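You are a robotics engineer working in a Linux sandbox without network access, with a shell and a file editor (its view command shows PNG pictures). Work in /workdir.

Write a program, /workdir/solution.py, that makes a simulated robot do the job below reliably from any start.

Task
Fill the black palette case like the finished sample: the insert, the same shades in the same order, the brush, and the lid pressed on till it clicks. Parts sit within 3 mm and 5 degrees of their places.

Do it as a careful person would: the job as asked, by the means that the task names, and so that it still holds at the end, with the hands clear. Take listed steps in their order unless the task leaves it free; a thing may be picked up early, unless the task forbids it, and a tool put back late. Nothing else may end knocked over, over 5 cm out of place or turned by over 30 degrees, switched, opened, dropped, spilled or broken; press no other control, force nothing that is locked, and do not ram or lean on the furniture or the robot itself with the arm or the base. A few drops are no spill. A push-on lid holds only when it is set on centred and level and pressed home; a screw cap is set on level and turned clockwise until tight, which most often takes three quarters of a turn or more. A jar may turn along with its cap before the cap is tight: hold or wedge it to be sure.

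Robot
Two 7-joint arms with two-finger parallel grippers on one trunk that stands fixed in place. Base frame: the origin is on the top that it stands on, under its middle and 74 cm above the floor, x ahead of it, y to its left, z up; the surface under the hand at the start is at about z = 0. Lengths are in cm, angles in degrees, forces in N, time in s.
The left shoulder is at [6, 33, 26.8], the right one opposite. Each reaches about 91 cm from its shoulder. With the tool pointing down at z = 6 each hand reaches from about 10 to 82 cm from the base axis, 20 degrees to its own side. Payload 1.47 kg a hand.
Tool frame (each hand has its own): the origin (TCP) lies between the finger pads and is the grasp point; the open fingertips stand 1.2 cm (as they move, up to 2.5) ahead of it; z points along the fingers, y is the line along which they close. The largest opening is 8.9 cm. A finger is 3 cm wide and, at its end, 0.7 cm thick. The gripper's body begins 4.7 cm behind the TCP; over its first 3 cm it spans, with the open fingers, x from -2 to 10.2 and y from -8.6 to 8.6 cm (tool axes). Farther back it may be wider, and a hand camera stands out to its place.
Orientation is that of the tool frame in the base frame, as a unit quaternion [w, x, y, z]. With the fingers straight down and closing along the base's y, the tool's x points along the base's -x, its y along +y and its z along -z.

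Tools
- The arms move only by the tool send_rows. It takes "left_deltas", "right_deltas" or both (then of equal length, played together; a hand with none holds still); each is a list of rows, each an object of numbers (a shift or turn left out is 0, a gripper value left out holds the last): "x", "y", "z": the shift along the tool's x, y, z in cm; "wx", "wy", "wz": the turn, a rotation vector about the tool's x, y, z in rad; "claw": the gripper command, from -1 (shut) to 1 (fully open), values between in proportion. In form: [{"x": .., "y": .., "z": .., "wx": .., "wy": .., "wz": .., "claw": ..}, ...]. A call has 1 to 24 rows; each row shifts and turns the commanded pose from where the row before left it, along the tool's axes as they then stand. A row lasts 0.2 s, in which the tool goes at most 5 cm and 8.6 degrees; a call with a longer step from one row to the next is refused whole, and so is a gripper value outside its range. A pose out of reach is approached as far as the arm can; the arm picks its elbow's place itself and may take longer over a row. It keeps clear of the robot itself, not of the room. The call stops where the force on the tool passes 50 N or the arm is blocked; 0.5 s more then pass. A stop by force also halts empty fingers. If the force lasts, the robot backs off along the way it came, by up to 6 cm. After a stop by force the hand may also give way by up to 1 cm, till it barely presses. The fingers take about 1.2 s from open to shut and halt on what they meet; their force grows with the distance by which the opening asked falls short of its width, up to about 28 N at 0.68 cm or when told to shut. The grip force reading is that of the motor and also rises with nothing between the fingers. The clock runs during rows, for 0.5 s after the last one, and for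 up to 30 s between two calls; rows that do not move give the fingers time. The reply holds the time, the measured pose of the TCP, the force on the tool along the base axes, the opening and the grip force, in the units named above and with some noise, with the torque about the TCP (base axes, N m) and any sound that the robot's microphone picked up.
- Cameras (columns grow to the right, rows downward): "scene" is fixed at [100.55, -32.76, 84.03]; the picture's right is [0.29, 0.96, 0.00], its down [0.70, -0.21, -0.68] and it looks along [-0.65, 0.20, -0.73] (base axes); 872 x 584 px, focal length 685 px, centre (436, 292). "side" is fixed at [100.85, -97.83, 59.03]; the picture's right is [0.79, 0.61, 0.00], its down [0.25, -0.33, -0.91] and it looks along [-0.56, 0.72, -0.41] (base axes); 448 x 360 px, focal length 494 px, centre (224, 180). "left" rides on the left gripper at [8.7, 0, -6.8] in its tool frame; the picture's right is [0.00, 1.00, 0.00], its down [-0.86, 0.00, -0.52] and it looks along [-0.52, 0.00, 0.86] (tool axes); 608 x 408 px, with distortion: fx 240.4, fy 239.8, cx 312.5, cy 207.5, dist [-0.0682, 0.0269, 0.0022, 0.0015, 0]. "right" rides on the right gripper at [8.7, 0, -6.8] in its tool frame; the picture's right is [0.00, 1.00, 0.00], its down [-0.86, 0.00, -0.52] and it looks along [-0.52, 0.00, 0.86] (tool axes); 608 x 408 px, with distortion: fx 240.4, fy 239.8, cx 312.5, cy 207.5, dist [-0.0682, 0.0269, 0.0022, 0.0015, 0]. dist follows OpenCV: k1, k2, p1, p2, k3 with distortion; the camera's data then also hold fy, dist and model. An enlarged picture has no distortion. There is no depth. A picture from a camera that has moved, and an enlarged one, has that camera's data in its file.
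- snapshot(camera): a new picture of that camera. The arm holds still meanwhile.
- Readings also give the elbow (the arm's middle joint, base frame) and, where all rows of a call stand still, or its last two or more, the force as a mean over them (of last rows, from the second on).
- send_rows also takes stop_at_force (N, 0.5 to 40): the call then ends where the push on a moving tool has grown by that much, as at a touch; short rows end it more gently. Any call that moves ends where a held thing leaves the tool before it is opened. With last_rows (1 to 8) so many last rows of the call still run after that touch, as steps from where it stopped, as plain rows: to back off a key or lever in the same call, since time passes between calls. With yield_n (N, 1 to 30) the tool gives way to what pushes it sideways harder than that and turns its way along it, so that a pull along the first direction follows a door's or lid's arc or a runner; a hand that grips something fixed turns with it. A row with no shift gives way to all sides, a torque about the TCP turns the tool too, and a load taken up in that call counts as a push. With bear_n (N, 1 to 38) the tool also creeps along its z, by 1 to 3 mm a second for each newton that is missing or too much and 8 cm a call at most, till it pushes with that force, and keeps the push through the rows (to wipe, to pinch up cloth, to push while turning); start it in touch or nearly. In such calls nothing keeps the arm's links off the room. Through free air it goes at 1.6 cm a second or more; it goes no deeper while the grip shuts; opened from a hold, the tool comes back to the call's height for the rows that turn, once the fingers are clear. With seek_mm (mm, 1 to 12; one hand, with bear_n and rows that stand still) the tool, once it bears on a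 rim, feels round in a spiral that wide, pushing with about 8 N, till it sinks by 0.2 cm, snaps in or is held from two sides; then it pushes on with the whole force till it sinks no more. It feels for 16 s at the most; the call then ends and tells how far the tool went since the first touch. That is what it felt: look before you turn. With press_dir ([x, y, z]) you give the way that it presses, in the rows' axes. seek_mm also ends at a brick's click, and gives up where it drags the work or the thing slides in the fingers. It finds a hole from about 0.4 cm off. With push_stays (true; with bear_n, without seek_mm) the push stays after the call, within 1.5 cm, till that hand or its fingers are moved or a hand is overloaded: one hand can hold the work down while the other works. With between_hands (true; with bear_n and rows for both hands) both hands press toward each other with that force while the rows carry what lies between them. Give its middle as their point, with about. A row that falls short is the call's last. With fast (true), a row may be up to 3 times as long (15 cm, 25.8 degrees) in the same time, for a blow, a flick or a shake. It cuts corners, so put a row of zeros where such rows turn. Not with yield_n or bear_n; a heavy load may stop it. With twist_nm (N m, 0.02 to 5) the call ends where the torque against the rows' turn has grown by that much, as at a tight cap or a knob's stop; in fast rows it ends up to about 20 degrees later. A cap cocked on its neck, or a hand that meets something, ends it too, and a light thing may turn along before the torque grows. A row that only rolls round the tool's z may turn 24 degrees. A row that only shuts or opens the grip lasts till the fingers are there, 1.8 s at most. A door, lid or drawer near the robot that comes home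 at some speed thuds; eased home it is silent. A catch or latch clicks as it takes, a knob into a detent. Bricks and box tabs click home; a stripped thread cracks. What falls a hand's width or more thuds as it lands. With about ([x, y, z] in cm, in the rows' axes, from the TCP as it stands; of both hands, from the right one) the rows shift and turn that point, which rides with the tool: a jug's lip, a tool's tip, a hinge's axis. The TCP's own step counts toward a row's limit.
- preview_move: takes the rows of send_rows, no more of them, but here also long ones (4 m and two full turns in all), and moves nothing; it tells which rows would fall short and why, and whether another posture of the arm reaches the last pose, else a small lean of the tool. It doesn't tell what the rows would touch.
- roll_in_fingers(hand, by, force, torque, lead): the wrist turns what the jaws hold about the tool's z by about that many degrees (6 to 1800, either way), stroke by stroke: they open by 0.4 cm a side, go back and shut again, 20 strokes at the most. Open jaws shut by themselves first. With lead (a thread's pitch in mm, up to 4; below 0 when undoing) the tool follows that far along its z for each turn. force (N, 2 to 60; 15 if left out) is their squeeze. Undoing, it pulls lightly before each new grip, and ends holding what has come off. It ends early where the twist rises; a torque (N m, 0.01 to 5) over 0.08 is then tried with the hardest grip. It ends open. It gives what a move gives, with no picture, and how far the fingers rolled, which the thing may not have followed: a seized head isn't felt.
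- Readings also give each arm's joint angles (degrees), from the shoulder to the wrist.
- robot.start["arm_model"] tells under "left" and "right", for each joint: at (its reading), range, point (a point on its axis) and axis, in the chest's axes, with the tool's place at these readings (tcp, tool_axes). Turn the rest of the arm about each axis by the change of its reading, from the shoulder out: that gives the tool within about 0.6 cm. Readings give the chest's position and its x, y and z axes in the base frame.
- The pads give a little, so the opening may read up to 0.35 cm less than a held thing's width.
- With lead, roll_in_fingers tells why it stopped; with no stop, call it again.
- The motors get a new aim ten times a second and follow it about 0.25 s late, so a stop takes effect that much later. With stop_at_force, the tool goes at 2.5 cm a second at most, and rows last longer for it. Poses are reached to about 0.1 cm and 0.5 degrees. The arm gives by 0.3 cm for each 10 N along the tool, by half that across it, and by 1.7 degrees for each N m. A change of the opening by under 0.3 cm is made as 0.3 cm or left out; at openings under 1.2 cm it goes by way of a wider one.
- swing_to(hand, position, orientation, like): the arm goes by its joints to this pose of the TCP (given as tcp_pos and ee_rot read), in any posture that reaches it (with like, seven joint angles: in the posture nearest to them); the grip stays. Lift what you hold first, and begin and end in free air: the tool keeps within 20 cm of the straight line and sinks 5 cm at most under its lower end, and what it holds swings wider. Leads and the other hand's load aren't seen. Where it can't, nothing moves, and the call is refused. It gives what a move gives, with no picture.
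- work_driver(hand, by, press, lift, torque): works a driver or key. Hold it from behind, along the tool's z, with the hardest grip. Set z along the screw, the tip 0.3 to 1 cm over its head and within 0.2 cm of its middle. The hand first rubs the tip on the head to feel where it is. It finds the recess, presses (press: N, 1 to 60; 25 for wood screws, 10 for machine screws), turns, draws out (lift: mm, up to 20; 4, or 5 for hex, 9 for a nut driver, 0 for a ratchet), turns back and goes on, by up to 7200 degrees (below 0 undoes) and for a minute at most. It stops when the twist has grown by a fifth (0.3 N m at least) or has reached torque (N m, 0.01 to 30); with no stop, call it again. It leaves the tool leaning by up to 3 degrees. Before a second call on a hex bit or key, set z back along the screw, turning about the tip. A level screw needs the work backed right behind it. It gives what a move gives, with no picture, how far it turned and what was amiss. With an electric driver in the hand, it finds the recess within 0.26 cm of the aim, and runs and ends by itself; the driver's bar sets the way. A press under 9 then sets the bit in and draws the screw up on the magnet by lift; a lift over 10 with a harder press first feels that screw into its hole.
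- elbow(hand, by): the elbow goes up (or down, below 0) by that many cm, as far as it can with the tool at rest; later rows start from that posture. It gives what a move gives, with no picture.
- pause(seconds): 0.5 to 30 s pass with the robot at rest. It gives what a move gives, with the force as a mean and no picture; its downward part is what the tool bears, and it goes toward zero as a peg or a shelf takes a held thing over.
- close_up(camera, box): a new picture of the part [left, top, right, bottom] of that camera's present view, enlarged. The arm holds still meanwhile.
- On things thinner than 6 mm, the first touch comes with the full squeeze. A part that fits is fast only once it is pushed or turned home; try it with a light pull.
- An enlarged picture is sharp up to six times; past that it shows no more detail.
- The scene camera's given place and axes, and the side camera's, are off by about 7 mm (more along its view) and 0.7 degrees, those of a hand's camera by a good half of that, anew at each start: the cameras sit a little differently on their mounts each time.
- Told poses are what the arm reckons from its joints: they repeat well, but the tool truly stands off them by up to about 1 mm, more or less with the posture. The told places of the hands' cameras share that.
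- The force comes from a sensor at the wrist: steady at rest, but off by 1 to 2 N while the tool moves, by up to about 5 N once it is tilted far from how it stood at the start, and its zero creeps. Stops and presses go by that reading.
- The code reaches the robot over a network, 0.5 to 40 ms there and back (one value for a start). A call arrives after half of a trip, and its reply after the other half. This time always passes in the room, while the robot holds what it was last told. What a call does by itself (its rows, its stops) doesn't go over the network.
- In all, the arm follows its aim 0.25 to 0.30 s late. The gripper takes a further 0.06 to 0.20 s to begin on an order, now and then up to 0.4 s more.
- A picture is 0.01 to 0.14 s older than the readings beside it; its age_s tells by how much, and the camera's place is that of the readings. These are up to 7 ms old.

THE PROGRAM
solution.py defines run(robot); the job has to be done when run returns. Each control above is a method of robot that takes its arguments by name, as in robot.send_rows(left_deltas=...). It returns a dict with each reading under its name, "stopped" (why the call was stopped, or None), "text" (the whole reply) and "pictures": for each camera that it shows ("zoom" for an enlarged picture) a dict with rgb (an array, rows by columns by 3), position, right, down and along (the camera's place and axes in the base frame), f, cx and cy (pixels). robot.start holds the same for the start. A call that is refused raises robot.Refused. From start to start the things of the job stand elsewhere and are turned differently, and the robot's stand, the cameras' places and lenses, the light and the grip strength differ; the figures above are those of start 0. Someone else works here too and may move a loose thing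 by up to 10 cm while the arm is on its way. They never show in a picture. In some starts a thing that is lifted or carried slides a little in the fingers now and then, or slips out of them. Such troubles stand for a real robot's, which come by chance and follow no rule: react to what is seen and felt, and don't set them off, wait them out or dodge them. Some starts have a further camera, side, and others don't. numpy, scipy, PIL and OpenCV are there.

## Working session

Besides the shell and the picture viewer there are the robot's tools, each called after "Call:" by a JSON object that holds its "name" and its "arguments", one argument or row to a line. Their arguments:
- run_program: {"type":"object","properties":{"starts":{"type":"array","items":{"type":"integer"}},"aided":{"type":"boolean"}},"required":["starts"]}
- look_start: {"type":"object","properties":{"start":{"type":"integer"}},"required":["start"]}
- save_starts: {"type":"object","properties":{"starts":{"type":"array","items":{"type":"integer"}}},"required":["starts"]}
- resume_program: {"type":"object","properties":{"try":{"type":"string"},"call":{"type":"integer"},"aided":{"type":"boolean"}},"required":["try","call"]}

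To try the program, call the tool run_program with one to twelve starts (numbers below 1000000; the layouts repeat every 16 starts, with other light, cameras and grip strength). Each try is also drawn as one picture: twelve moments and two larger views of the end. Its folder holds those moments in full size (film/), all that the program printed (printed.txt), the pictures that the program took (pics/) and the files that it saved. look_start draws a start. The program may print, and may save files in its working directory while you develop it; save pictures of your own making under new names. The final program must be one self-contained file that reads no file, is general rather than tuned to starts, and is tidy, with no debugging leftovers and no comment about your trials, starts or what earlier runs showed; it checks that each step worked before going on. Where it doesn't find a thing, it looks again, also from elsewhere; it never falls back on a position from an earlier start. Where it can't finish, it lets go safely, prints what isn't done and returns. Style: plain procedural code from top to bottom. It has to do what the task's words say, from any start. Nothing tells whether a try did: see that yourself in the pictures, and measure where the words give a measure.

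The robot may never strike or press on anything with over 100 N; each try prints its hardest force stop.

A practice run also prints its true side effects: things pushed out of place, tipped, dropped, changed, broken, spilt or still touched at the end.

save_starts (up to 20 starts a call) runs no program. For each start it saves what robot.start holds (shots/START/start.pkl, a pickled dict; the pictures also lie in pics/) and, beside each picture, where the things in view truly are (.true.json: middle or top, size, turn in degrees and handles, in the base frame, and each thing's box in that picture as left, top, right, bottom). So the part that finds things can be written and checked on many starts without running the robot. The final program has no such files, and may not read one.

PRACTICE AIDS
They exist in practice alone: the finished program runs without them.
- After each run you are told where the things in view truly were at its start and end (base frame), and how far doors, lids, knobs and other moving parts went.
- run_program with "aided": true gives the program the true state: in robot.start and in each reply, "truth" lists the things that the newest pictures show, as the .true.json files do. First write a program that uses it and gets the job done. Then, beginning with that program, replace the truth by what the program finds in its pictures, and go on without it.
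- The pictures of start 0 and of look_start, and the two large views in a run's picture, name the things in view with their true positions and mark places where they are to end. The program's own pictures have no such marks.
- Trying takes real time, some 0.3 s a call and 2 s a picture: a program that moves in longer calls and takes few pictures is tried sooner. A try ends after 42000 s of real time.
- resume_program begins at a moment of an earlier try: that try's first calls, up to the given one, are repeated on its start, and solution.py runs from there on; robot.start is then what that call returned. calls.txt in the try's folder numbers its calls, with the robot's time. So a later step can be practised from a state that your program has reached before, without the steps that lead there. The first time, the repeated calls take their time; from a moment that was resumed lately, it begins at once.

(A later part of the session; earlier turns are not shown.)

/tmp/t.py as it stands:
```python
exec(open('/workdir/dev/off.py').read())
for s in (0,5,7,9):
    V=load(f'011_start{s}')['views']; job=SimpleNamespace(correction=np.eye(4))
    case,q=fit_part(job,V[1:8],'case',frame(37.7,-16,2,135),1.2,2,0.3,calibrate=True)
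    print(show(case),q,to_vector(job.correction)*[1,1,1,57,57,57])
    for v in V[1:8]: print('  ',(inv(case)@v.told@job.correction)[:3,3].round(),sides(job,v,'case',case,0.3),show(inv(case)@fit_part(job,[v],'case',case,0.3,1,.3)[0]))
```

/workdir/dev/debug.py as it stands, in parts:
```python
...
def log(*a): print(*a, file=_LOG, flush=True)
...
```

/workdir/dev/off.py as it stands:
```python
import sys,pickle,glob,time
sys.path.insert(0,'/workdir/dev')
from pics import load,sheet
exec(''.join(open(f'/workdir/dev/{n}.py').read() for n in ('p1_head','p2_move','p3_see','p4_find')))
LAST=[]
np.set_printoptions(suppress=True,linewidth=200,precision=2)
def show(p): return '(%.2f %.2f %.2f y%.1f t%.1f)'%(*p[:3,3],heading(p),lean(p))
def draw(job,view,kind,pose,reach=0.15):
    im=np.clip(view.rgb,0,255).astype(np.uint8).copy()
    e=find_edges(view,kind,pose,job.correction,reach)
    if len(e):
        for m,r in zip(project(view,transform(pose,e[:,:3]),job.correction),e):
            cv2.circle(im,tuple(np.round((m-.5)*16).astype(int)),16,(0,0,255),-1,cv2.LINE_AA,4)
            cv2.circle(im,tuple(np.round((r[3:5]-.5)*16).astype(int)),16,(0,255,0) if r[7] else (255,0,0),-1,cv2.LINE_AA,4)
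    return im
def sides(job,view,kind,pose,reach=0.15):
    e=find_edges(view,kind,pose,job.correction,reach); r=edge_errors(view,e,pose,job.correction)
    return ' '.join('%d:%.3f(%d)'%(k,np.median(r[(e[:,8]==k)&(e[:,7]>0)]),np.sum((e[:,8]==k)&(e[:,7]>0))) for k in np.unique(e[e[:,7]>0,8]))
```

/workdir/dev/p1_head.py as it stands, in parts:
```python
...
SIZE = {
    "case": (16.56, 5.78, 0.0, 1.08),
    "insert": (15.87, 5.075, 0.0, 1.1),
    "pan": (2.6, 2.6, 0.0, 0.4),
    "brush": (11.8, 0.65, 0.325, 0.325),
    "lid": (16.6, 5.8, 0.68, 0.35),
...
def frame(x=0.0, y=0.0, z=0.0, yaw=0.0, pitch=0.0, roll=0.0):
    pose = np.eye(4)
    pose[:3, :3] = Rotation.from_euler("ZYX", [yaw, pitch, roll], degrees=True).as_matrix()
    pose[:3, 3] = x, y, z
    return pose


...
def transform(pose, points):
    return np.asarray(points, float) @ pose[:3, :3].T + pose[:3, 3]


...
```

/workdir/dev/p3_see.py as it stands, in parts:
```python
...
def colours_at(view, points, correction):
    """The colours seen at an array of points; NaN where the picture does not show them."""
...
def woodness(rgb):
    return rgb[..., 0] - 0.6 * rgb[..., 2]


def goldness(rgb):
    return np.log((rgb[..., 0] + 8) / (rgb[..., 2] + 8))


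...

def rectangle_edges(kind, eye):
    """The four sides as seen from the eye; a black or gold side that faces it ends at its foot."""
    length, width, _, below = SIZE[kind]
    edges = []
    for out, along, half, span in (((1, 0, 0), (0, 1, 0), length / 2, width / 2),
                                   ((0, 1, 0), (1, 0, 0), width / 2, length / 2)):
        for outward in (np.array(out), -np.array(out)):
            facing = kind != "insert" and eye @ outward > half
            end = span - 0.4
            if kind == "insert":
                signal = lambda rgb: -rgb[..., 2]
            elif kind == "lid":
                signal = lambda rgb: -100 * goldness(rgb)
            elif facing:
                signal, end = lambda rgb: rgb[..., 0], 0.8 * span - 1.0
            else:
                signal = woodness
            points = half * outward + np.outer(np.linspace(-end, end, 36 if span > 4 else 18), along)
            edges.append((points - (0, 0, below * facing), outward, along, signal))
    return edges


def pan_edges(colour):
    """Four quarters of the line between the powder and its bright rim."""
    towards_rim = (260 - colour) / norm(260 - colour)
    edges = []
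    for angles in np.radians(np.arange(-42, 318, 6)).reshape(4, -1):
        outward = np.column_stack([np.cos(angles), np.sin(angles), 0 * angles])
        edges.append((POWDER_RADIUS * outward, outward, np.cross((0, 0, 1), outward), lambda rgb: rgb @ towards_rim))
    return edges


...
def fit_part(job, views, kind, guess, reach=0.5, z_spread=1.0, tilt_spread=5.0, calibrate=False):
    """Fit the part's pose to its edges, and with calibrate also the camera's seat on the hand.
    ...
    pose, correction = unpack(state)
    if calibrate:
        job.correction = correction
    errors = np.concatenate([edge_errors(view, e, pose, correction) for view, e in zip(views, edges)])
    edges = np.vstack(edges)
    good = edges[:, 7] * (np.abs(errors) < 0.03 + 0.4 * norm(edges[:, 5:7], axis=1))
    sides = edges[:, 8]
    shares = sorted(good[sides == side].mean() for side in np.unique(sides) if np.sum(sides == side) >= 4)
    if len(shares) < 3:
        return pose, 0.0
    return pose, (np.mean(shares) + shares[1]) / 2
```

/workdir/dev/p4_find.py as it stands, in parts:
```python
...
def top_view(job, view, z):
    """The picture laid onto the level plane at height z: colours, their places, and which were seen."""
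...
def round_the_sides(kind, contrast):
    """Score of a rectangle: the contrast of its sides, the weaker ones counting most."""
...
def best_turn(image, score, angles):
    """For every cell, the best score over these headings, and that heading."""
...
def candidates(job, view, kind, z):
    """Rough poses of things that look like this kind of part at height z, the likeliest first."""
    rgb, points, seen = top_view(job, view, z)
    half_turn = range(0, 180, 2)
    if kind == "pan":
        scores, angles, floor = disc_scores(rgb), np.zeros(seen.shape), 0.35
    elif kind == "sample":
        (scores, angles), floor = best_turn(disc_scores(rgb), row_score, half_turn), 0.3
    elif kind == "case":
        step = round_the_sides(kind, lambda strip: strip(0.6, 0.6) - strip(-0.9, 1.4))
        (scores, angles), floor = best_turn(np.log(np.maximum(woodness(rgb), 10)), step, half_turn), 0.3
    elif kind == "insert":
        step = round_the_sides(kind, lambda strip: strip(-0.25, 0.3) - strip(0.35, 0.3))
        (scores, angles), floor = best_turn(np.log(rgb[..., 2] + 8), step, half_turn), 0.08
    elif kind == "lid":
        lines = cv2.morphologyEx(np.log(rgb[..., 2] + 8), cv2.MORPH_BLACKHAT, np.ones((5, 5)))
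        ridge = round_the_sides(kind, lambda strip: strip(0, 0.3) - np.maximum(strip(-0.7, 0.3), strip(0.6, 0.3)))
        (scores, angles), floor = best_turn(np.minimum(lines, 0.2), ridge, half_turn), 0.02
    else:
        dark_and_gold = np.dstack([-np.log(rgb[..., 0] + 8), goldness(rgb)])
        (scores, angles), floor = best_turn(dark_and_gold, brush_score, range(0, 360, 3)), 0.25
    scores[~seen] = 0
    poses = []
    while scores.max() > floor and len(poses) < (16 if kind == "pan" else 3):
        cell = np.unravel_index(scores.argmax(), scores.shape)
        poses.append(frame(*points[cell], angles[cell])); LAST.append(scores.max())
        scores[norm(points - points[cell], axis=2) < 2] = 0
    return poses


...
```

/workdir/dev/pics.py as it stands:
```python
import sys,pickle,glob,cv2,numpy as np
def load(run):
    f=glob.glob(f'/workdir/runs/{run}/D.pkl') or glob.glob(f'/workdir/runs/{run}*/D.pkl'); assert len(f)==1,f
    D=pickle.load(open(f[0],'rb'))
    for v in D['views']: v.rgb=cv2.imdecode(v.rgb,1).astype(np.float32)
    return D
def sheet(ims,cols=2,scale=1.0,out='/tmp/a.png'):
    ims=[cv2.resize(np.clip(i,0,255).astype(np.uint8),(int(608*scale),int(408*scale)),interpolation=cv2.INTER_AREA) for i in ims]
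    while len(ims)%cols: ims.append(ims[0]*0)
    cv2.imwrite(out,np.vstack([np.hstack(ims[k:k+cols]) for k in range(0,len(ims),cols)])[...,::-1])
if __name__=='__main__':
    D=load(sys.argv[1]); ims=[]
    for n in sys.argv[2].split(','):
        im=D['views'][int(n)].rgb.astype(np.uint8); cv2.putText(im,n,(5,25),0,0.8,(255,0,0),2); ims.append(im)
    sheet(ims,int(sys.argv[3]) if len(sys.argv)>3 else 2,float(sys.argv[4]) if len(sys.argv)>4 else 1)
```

```bash
cd /workdir; python3 - <<'E'
s=open('/workdir/dev/p3_see.py').read()
i=s.index('def rectangle_edges'); j=s.index('def pan_edges')
s=s[:i]+'''def rectangle_edges(kind, eye):
    """The sides as seen from the eye: a gold one that faces it ends at its foot, a black one mirrors the board."""
    length, width, _, below = SIZE[kind]
    signal, corner = {"case": (woodness, 2.0),
                      "insert": (lambda rgb: -rgb[..., 2], 0.4),
                      "lid": (lambda rgb: -100 * goldness(rgb), 0.4)}[kind]
    edges = []
    for out, along, half, span in (((1, 0, 0), (0, 1, 0), length / 2, width / 2),
                                   ((0, 1, 0), (1, 0, 0), width / 2, length / 2)):
        for outward in (np.array(out), -np.array(out)):
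            facing = (eye @ outward - half) / eye[2]
            points = half * outward + np.outer(np.linspace(corner - span, span - corner, 36 if span > 4 else 18), along)
            if kind == "lid" and facing > 0:
                points[:, 2] = -below
            if kind != "case" or facing < 0.02:
                edges.append((points, outward, along, signal))
    return edges


'''+s[j:]
s=s.replace("""    if len(shares) < 3:
        return pose, 0.0
    return pose, (np.mean(shares) + shares[1]) / 2""","""    if len(shares) < 2:
        return pose, 0.0
    return pose, (np.mean(shares) + shares[int(len(shares) > 3)]) / 2""")
open('/workdir/dev/p3_see.py','w').write(s)
E
python3 /tmp/t.py
```

```text
(37.67 -16.04 1.98 y135.0 t0.1) 0.9818431712962963 [0.08 0.05 0.47 0.41 0.13 0.21]
   [ 4. -5. 23.] 0:0.025(18) 1:-0.002(18) 2:0.013(36) (0.02 -0.14 0.04 y1.3 t0.0)
   [ 9.  5. 15.] 0:-0.002(18) 1:-0.003(36) (-0.02 0.00 -0.01 y-0.1 t0.0)
   [ 9. -6. 15.] 0:-0.000(18) 1:-0.001(33) (-0.01 -0.00 -0.00 y0.1 t0.0)
   [ -0. -10.  17.] 0:-0.019(18) 1:0.058(18) 2:0.002(36) (-0.04 -0.04 0.05 y0.1 t0.0)
   [-4.  0. 21.] 0:0.013(18) 1:-0.001(18) 2:0.004(36) 3:0.001(36) (0.00 -0.00 0.01 y0.0 t0.0)
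   [-9. -6. 15.] 0:-0.002(18) 1:0.004(32) (0.00 -0.00 -0.00 y-0.1 t0.0)
   [-9.  5. 15.] 0:0.006(18) 1:-0.005(36) (0.01 0.00 -0.00 y0.1 t0.0)
(37.81 -15.94 1.94 y135.1 t0.3) 0.9916488603988604 [-0.29  0.32  0.43  0.63  0.03  0.51]
   [ 5. -4. 23.] 0:0.005(18) 1:-0.028(18) 2:0.009(36) (-0.00 -0.14 0.05 y1.3 t0.0)
   [ 9.  5. 15.] 0:-0.037(18) 1:0.021(36) (-0.07 -0.03 -0.01 y-0.0 t0.0)
   [ 9. -6. 15.] 0:0.005(18) 1:-0.019(33) (-0.00 0.02 -0.01 y0.1 t0.0)
   [  0. -10.  17.] 0:0.015(18) 1:0.006(18) 2:0.007(36) (0.01 -0.01 0.01 y0.1 t0.0)
   [-4. -0. 21.] 0:-0.008(18) 1:0.002(18) 2:0.002(36) 3:-0.018(36) (-0.00 0.01 -0.03 y0.0 t0.1)
   [-9. -6. 15.] 0:-0.013(18) 1:0.029(35) (-0.01 -0.02 -0.01 y0.1 t0.0)
   [-9.  5. 15.] 0:0.004(18) 1:-0.006(34) (0.01 0.00 -0.00 y0.0 t0.0)
(37.62 -16.17 1.89 y135.0 t0.2) 0.9914955716586151 [ 0.2   0.55 -0.86 -0.21  0.32  0.2 ]
   [ 4. -5. 24.] 0:0.040(18) 1:-0.002(18) 2:0.015(36) (0.03 -0.02 0.05 y-0.1 t0.0)
   [ 9.  5. 16.] 0:0.008(18) 1:0.006(36) (-0.00 -0.01 -0.01 y-0.0 t0.0)
   [ 9. -6. 17.] 0:-0.029(18) 1:-0.008(28) (-0.04 0.01 0.00 y0.0 t0.0)
   [ -0. -10.  18.] 0:-0.002(18) 1:-0.041(18) 2:-0.001(36) (-0.02 -0.03 0.04 y0.0 t0.0)
   [-4.  0. 23.] 0:0.003(18) 1:0.001(18) 2:0.004(36) 3:-0.001(36) (0.00 -0.00 -0.00 y0.0 t0.0)
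   [-9. -6. 16.] 0:0.009(18) 1:0.008(28) (0.02 -0.01 -0.00 y-0.0 t0.0)
   [-9.  5. 16.] 0:-0.015(18) 1:-0.007(36) (-0.02 0.00 -0.00 y-0.0 t0.0)
(37.61 -15.98 2.00 y134.8 t0.1) 0.9887914230019493 [-0.33  0.05 -0.04 -0.17 -0.14  0.14]
   [ 5. -4. 23.] 0:0.004(18) 1:0.001(18) 2:0.008(36) (0.00 -0.00 0.00 y-0.0 t0.0)
   [ 9.  5. 16.] 0:-0.003(18) 1:0.001(36) (-0.02 -0.01 -0.01 y-0.0 t0.0)
   [ 9. -6. 15.] 0:0.000(18) 1:-0.014(30) (-0.00 0.01 -0.00 y-0.0 t0.0)
   [  0. -10.  17.] 0:-0.028(18) 1:-0.026(18) 2:0.010(36) (-0.03 -0.01 -0.00 y0.1 t0.0)
   [-4. -0. 22.] 0:-0.001(18) 1:0.007(18) 2:0.002(36) 3:-0.001(36) (0.00 -0.00 -0.01 y0.0 t0.0)
   [-9. -6. 15.] 0:0.002(18) 1:0.004(32) (0.01 -0.00 -0.00 y-0.1 t0.0)
   [-9.  5. 15.] 0:0.017(18) 1:-0.005(35) (0.02 0.01 0.00 y0.0 t0.0)
```

```bash
cd /workdir; cat > /tmp/t.py <<'E'
exec(open('/workdir/dev/off.py').read())
V=load(f'011_start0')['views']; job=SimpleNamespace(correction=np.eye(4))
case,q=fit_part(job,V[1:8],'case',frame(37.7,-16,2,135),1.2,2,0.3,calibrate=True)
v=V[1]; p,q=fit_part(job,[v],'case',case,0.3,1,.3); print(q)
a,b=draw(job,v,'case',case,.3),draw(job,v,'case',p,.15)
sheet([a,b],2)
E
python3 /tmp/t.py
```

```text
0.7592592592592593
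```

View /tmp/a.png

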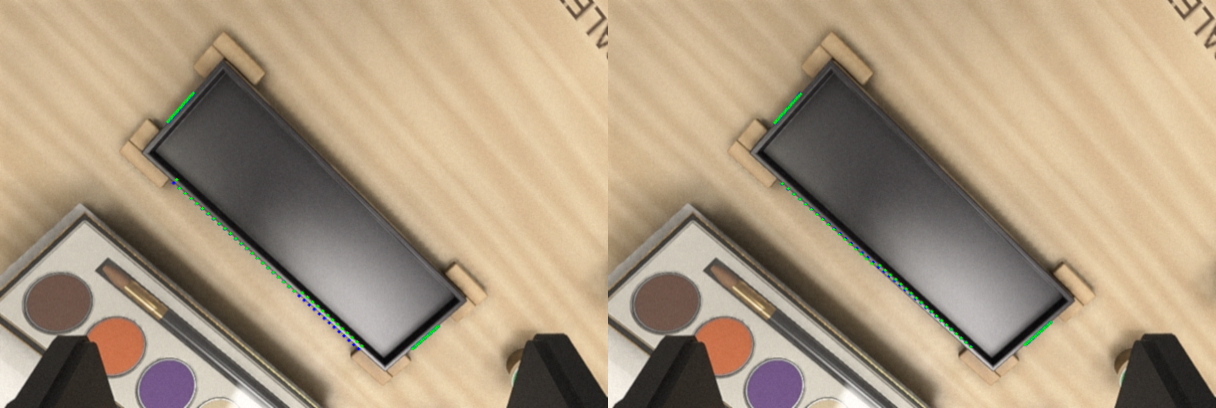

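```bash
cd /workdir; sed -i 's/return rgb\[..., 0\] - 0.6 \* rgb\[..., 2\]/return rgb[..., 0] - 0.82 * rgb[..., 2]/' dev/p3_see.py
cat > /tmp/t.py <<'E'
exec(open('/workdir/dev/off.py').read())
C={}
for s in (0,1,4,5,6,7,8,9,12):
    V=load(f'011_start{s}')['views']; job=SimpleNamespace(correction=np.eye(4)); T=pickle.load(open(f'/workdir/runs/011_start{s}/T.pkl','rb'))
    case,q=fit_part(job,V[1:8],'case',frame(*T['palette case']['centre'][:2],2,135),1.2,2,0.3,calibrate=True)
    print(s,show(case),round(q,2),[show(inv(case)@fit_part(job,[v],'case',case,0.3,1,.3)[0]) for v in (V[1],V[4],V[5])])
    C[s]=job.correction,case
pickle.dump(C,open('/tmp/C.pkl','wb'))
E
python3 /tmp/t.py
cat > /tmp/t2.py <<'E'
exec(open('/workdir/dev/off.py').read())
C=pickle.load(open('/tmp/C.pkl','rb'))
def lines_of(rgb,mode):
    k=np.ones((5,5)); b=cv2.morphologyEx(np.log(rgb[...,2]+8),cv2.MORPH_BLACKHAT,k); g=cv2.morphologyEx(goldness(rgb),cv2.MORPH_TOPHAT,k)
    l={0:b,1:np.maximum(b,1.5*g),2:b+g,3:2*g}[mode]
    return np.minimum(cv2.dilate(l,np.ones((3,3))),0.25)
for s in (0,1,4,5,6,7,8,9,12):
    V=load(f'011_start{s}')['views']; job=SimpleNamespace(correction=C[s][0]); T=pickle.load(open(f'/workdir/runs/011_start{s}/T.pkl','rb'))
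    v=V[13 if s==8 else 14]; rgb,pts,seen=top_view(job,v,1.2); o=[]
    for mode in (0,1,2,3):
        ridge=round_the_sides('lid',lambda strip: strip(0,0.3)-(strip(-0.8,0.3)+strip(0.7,0.3))/2)
        sc,an=best_turn(lines_of(rgb,mode)*seen,ridge,range(0,180,2))
        d=norm(pts[...,:2]-T['palette lid']['centre'][:2],axis=2); far=(d>2.5)&(norm(pts[...,:2]-T['finished sample']['centre'][:2],axis=2)>7)
        o.append('%.3f/%.3f'%(sc[d<1].max(),sc[far].max()))
    print(s,*o)
E
time python3 /tmp/t2.py
```

```text
0 (37.67 -16.04 2.00 y135.0 t0.1) 0.99 ['(0.01 -0.01 0.03 y-0.1 t0.0)', '(-0.04 -0.04 0.05 y0.1 t0.0)', '(0.00 -0.00 0.01 y0.0 t0.1)']
1 (41.29 -19.59 1.97 y135.0 t0.0) 0.98 ['(0.03 -0.01 0.04 y-0.1 t0.0)', '(-0.02 -0.02 0.03 y-0.0 t0.0)', '(-0.00 -0.00 -0.01 y-0.0 t0.0)']
4 (37.74 -16.07 2.07 y134.8 t0.0) 1.0 ['(0.00 -0.00 0.01 y-0.1 t0.0)', '(-0.00 -0.03 0.04 y-0.0 t0.0)', '(-0.00 0.00 -0.00 y0.0 t0.0)']
5 (37.81 -15.94 1.96 y135.1 t0.3) 0.99 ['(0.00 -0.01 0.03 y-0.1 t0.0)', '(0.01 -0.02 0.02 y0.1 t0.0)', '(-0.00 0.01 -0.03 y-0.0 t0.1)']
6 (37.69 -15.99 2.07 y134.9 t0.3) 0.99 ['(0.00 0.01 0.01 y-0.2 t0.0)', '(-0.00 -0.04 0.01 y-0.1 t0.0)', '(-0.00 0.00 -0.03 y-0.1 t0.1)']
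7 (37.62 -16.16 1.91 y135.0 t0.2) 1.0 ['(0.02 -0.02 0.04 y-0.1 t0.0)', '(-0.02 -0.03 0.04 y0.0 t0.0)', '(0.00 -0.00 -0.00 y0.0 t0.0)']
8 (37.74 -15.94 1.95 y135.4 t0.1) 0.99 ['(0.01 -0.00 0.02 y-0.1 t0.0)', '(-0.03 -0.01 0.03 y-0.1 t0.0)', '(0.00 -0.00 0.02 y0.0 t0.1)']
9 (37.61 -15.98 2.01 y134.7 t0.1) 1.0 ['(0.00 -0.00 -0.00 y-0.0 t0.0)', '(-0.03 -0.01 -0.00 y0.1 t0.0)', '(0.00 -0.00 -0.01 y0.0 t0.0)']
12 (44.88 -23.09 1.95 y134.9 t0.1) 0.99 ['(-0.00 -0.00 0.01 y-0.2 t0.0)', '(0.00 -0.02 0.01 y0.0 t0.0)', '(-0.00 -0.01 -0.03 y0.1 t0.1)']
0 0.105/0.093 0.128/0.091 0.139/0.085 0.086/0.045
1 0.145/0.074 0.150/0.071 0.159/0.062 0.117/0.035
4 0.124/0.089 0.127/0.086 0.134/0.081 0.088/0.026
5 0.059/0.075 0.113/0.075 0.108/0.073 0.092/0.027
6 0.062/0.059 0.058/0.055 0.068/0.051 0.056/0.025
7 0.185/0.098 0.180/0.096 0.178/0.094 0.106/0.033
8 0.107/0.078 0.103/0.066 0.099/0.058 0.118/0.041
9 0.144/0.047 0.165/0.046 0.171/0.049 0.101/0.047
12 0.174/0.072 0.169/0.070 0.179/0.065 0.099/0.028
real	0m43.881s
user	0m48.421s
sys	0m4.309s
```

```bash
cd /workdir; python3 - <<'E'
s=open('/workdir/dev/p4_find.py').read()
i=s.index("        lines = cv2.morphologyEx"); j=s.index("    else:\n        dark_and_gold")
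s=s[:i]+'''        lines = cv2.dilate(cv2.morphologyEx(goldness(rgb), cv2.MORPH_TOPHAT, np.ones((5, 5))), np.ones((3, 3)))
        ridge = round_the_sides(kind, lambda strip: strip(0, 0.3) - (strip(-0.8, 0.3) + strip(0.7, 0.3)) / 2)
        (scores, angles), floor = best_turn(np.minimum(8 * lines, 1) * seen, ridge, half_turn), 0.12
'''+s[j:]
open('/workdir/dev/p4_find.py','w').write(s)
E
cat > /tmp/t.py <<'E'
exec(open('/workdir/dev/off.py').read())
D=load('008_start0'); V=D['views']; F=D['fits']
job=SimpleNamespace(correction=F[30][5])
rows=[]
for n,pose in ((43,F[30][3]),(44,F[31][3]),(47,frame(37.7,-16.0,2.38,135))):
    v=V[n]; v.load=None; row=[]
    eye=(inv(pose)@v.told@job.correction)[:3,3]; print(eye)
    for k in range(4):
        out=np.array([(1,0,0),(-1,0,0),(0,1,0),(0,-1,0)][k]); al=np.array([(0,1,0),(1,0,0)][k//2]); half=(8.3,2.9)[k//2]; span=(2.7,7.5)[k//2]
        a,b=np.meshgrid(np.linspace(-.6,.6,120),np.linspace(-span,span,260))
        p=(half+a)[...,None]*out+b[...,None]*al
        c=np.nan_to_num(colours_at(v,transform(pose,p),job.correction)); g=np.dstack([goldness(c)*200+20]*3)
        for im in (c,g): im[::20,60]=(255,0,0); row.append(im); 
        row.append(c[:,:6]*0)
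    rows.append(np.hstack(row))
cv2.imwrite('/tmp/a.png',np.clip(np.vstack(rows),0,255).astype(np.uint8)[...,::-1])
E
python3 /tmp/t.py
```

```text
[ 8.21 -0.14 12.38]
[ 8.47 -0.08  8.46]
[-8.43 -0.04 15.57]
```

View /tmp/a.png

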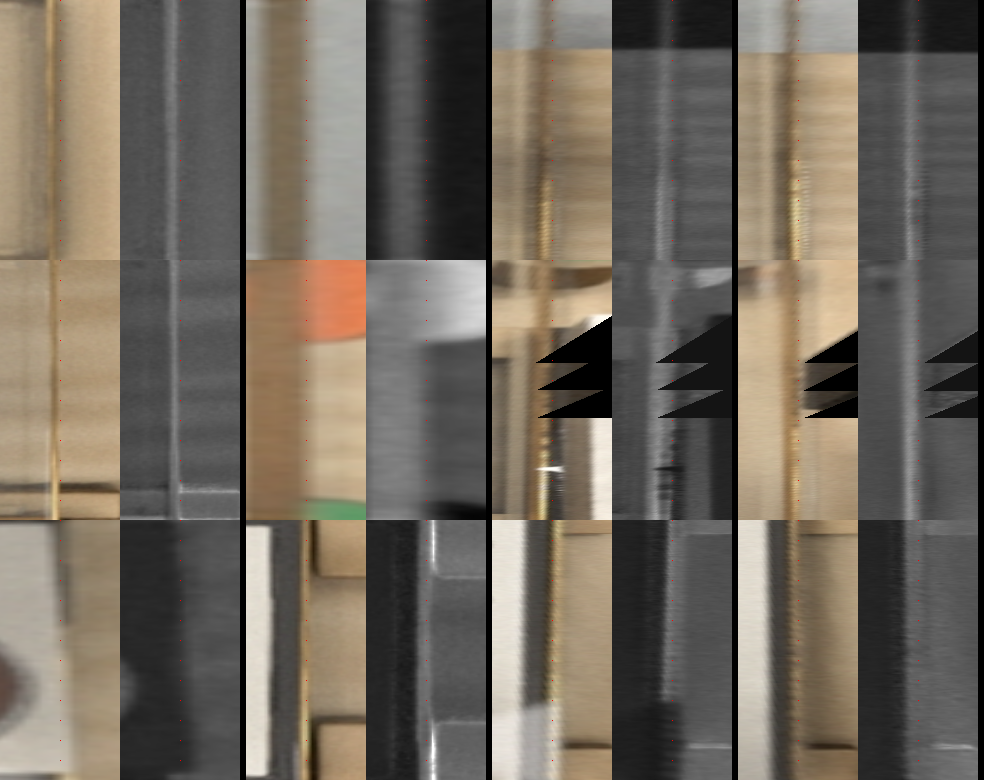

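```bash
cd /workdir; cat > /tmp/t.py <<'E'
exec(open('/workdir/dev/off.py').read())
outer=rectangle_edges
def inner(kind,eye):
    if kind!='lid': return outer(kind,eye)
    e=[]
    for points,outward,along,signal in outer(kind,eye):
        p=points-0.07*outward; p[:,2]=-0.35-p[:,2]
        e.append((p,outward,along,lambda rgb:100*goldness(rgb)))
    return e
items=[]
D=load('008_start0'); V=D['views']; F=D['fits']
for n,pose in ((43,F[30][3]),(44,F[31][3]),(46,frame(37.7,-16.0,2.7,135)),(47,frame(37.7,-16.0,2.38,135))):
    V[n].load=None; items.append((n,F[30][5],V[n],pose))
for f in sorted(glob.glob('runs/00[67]_*/D.pkl')):
    D=pickle.load(open(f,'rb')); T=D['truth']
    for v in sum((x for x in D.values() if isinstance(x, list)), []): v.rgb=v.rgb.astype(np.float32)
    job=SimpleNamespace(correction=np.eye(4))
    fit_part(job,D['calib'],'case',frame(*T['palette case']['centre'][:2],2,135),1.2,2,0.3,calibrate=True)
    items.append((f[5:16],job.correction,D['palette lid'][0],frame(*T['palette lid']['centre'][:2],1.27,T['palette lid']['yaw'])))
for n,c,v,pose in items:
    job=SimpleNamespace(correction=c); o=[]
    for rectangle_edges in (outer,inner):
        for g in (frame(),frame(.25,-.25,0.1,1.2)):
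            p,q=fit_part(job,[v],'lid',pose@g,0.6,1,5); o.append(show(inv(pose)@p)+'%.2f'%q)
    print(n,*o)
E
python3 /tmp/t.py
```

```text
43 (-0.02 0.00 -0.02 y0.0 t0.0)1.00 (-0.02 0.00 -0.02 y0.0 t0.0)1.00 (-0.07 -0.00 0.00 y-0.1 t0.3)1.00 (-0.07 -0.00 0.00 y-0.1 t0.3)1.00
44 (-0.02 0.00 -0.02 y0.0 t0.0)0.84 (-0.02 0.00 -0.02 y0.0 t0.0)0.84 (-0.03 -0.05 -0.01 y-0.2 t0.7)0.99 (-0.03 -0.05 -0.01 y-0.2 t0.7)0.99
46 (0.02 -0.13 0.17 y0.1 t1.3)0.21 (0.02 -0.13 0.18 y0.1 t1.2)0.21 (-0.06 -0.12 0.24 y-0.2 t0.9)0.81 (-0.06 -0.15 0.26 y0.4 t0.8)0.81
47 (-0.05 0.07 0.06 y0.3 t3.2)0.26 (-0.06 0.04 0.33 y0.1 t0.3)0.15 (0.01 0.01 0.31 y0.1 t2.3)0.90 (0.01 0.01 0.31 y0.1 t2.3)0.90
006_start6/ (0.09 -0.01 0.14 y-0.2 t5.8)0.89 (0.10 0.01 0.13 y-0.2 t6.0)0.92 (0.08 0.02 0.13 y-0.2 t5.6)0.95 (0.08 0.02 0.13 y-0.2 t5.6)0.95
007_start1/ (0.17 -0.04 0.19 y0.6 t0.6)0.98 (0.17 -0.04 0.19 y0.6 t0.6)0.98 (0.12 -0.05 0.22 y0.6 t0.2)1.00 (0.12 -0.05 0.22 y0.6 t0.2)1.00
007_start11 (0.04 0.05 0.12 y0.1 t0.4)0.75 (0.04 0.05 0.12 y0.1 t0.4)0.75 (0.00 0.07 0.22 y0.1 t0.1)0.85 (0.00 0.07 0.22 y0.1 t0.1)0.85
007_start4/ (-0.03 -0.05 -0.01 y0.1 t0.9)0.89 (-0.03 -0.05 -0.01 y0.1 t0.8)0.89 (-0.09 -0.06 0.08 y0.3 t0.4)0.90 (-0.09 -0.06 0.08 y0.3 t0.4)0.90
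007_start8/ (0.13 -0.11 -0.02 y0.6 t0.4)0.72 (0.13 -0.11 -0.02 y0.6 t0.4)0.72 (0.10 -0.09 0.03 y0.5 t0.5)0.94 (0.10 -0.09 0.03 y0.5 t0.5)0.94
007_start9/ (0.01 0.11 0.06 y0.1 t0.3)0.93 (0.01 0.11 0.06 y0.1 t0.3)0.93 (-0.02 0.10 0.16 y-0.0 t0.4)1.00 (-0.02 0.10 0.16 y-0.0 t0.4)1.00
```

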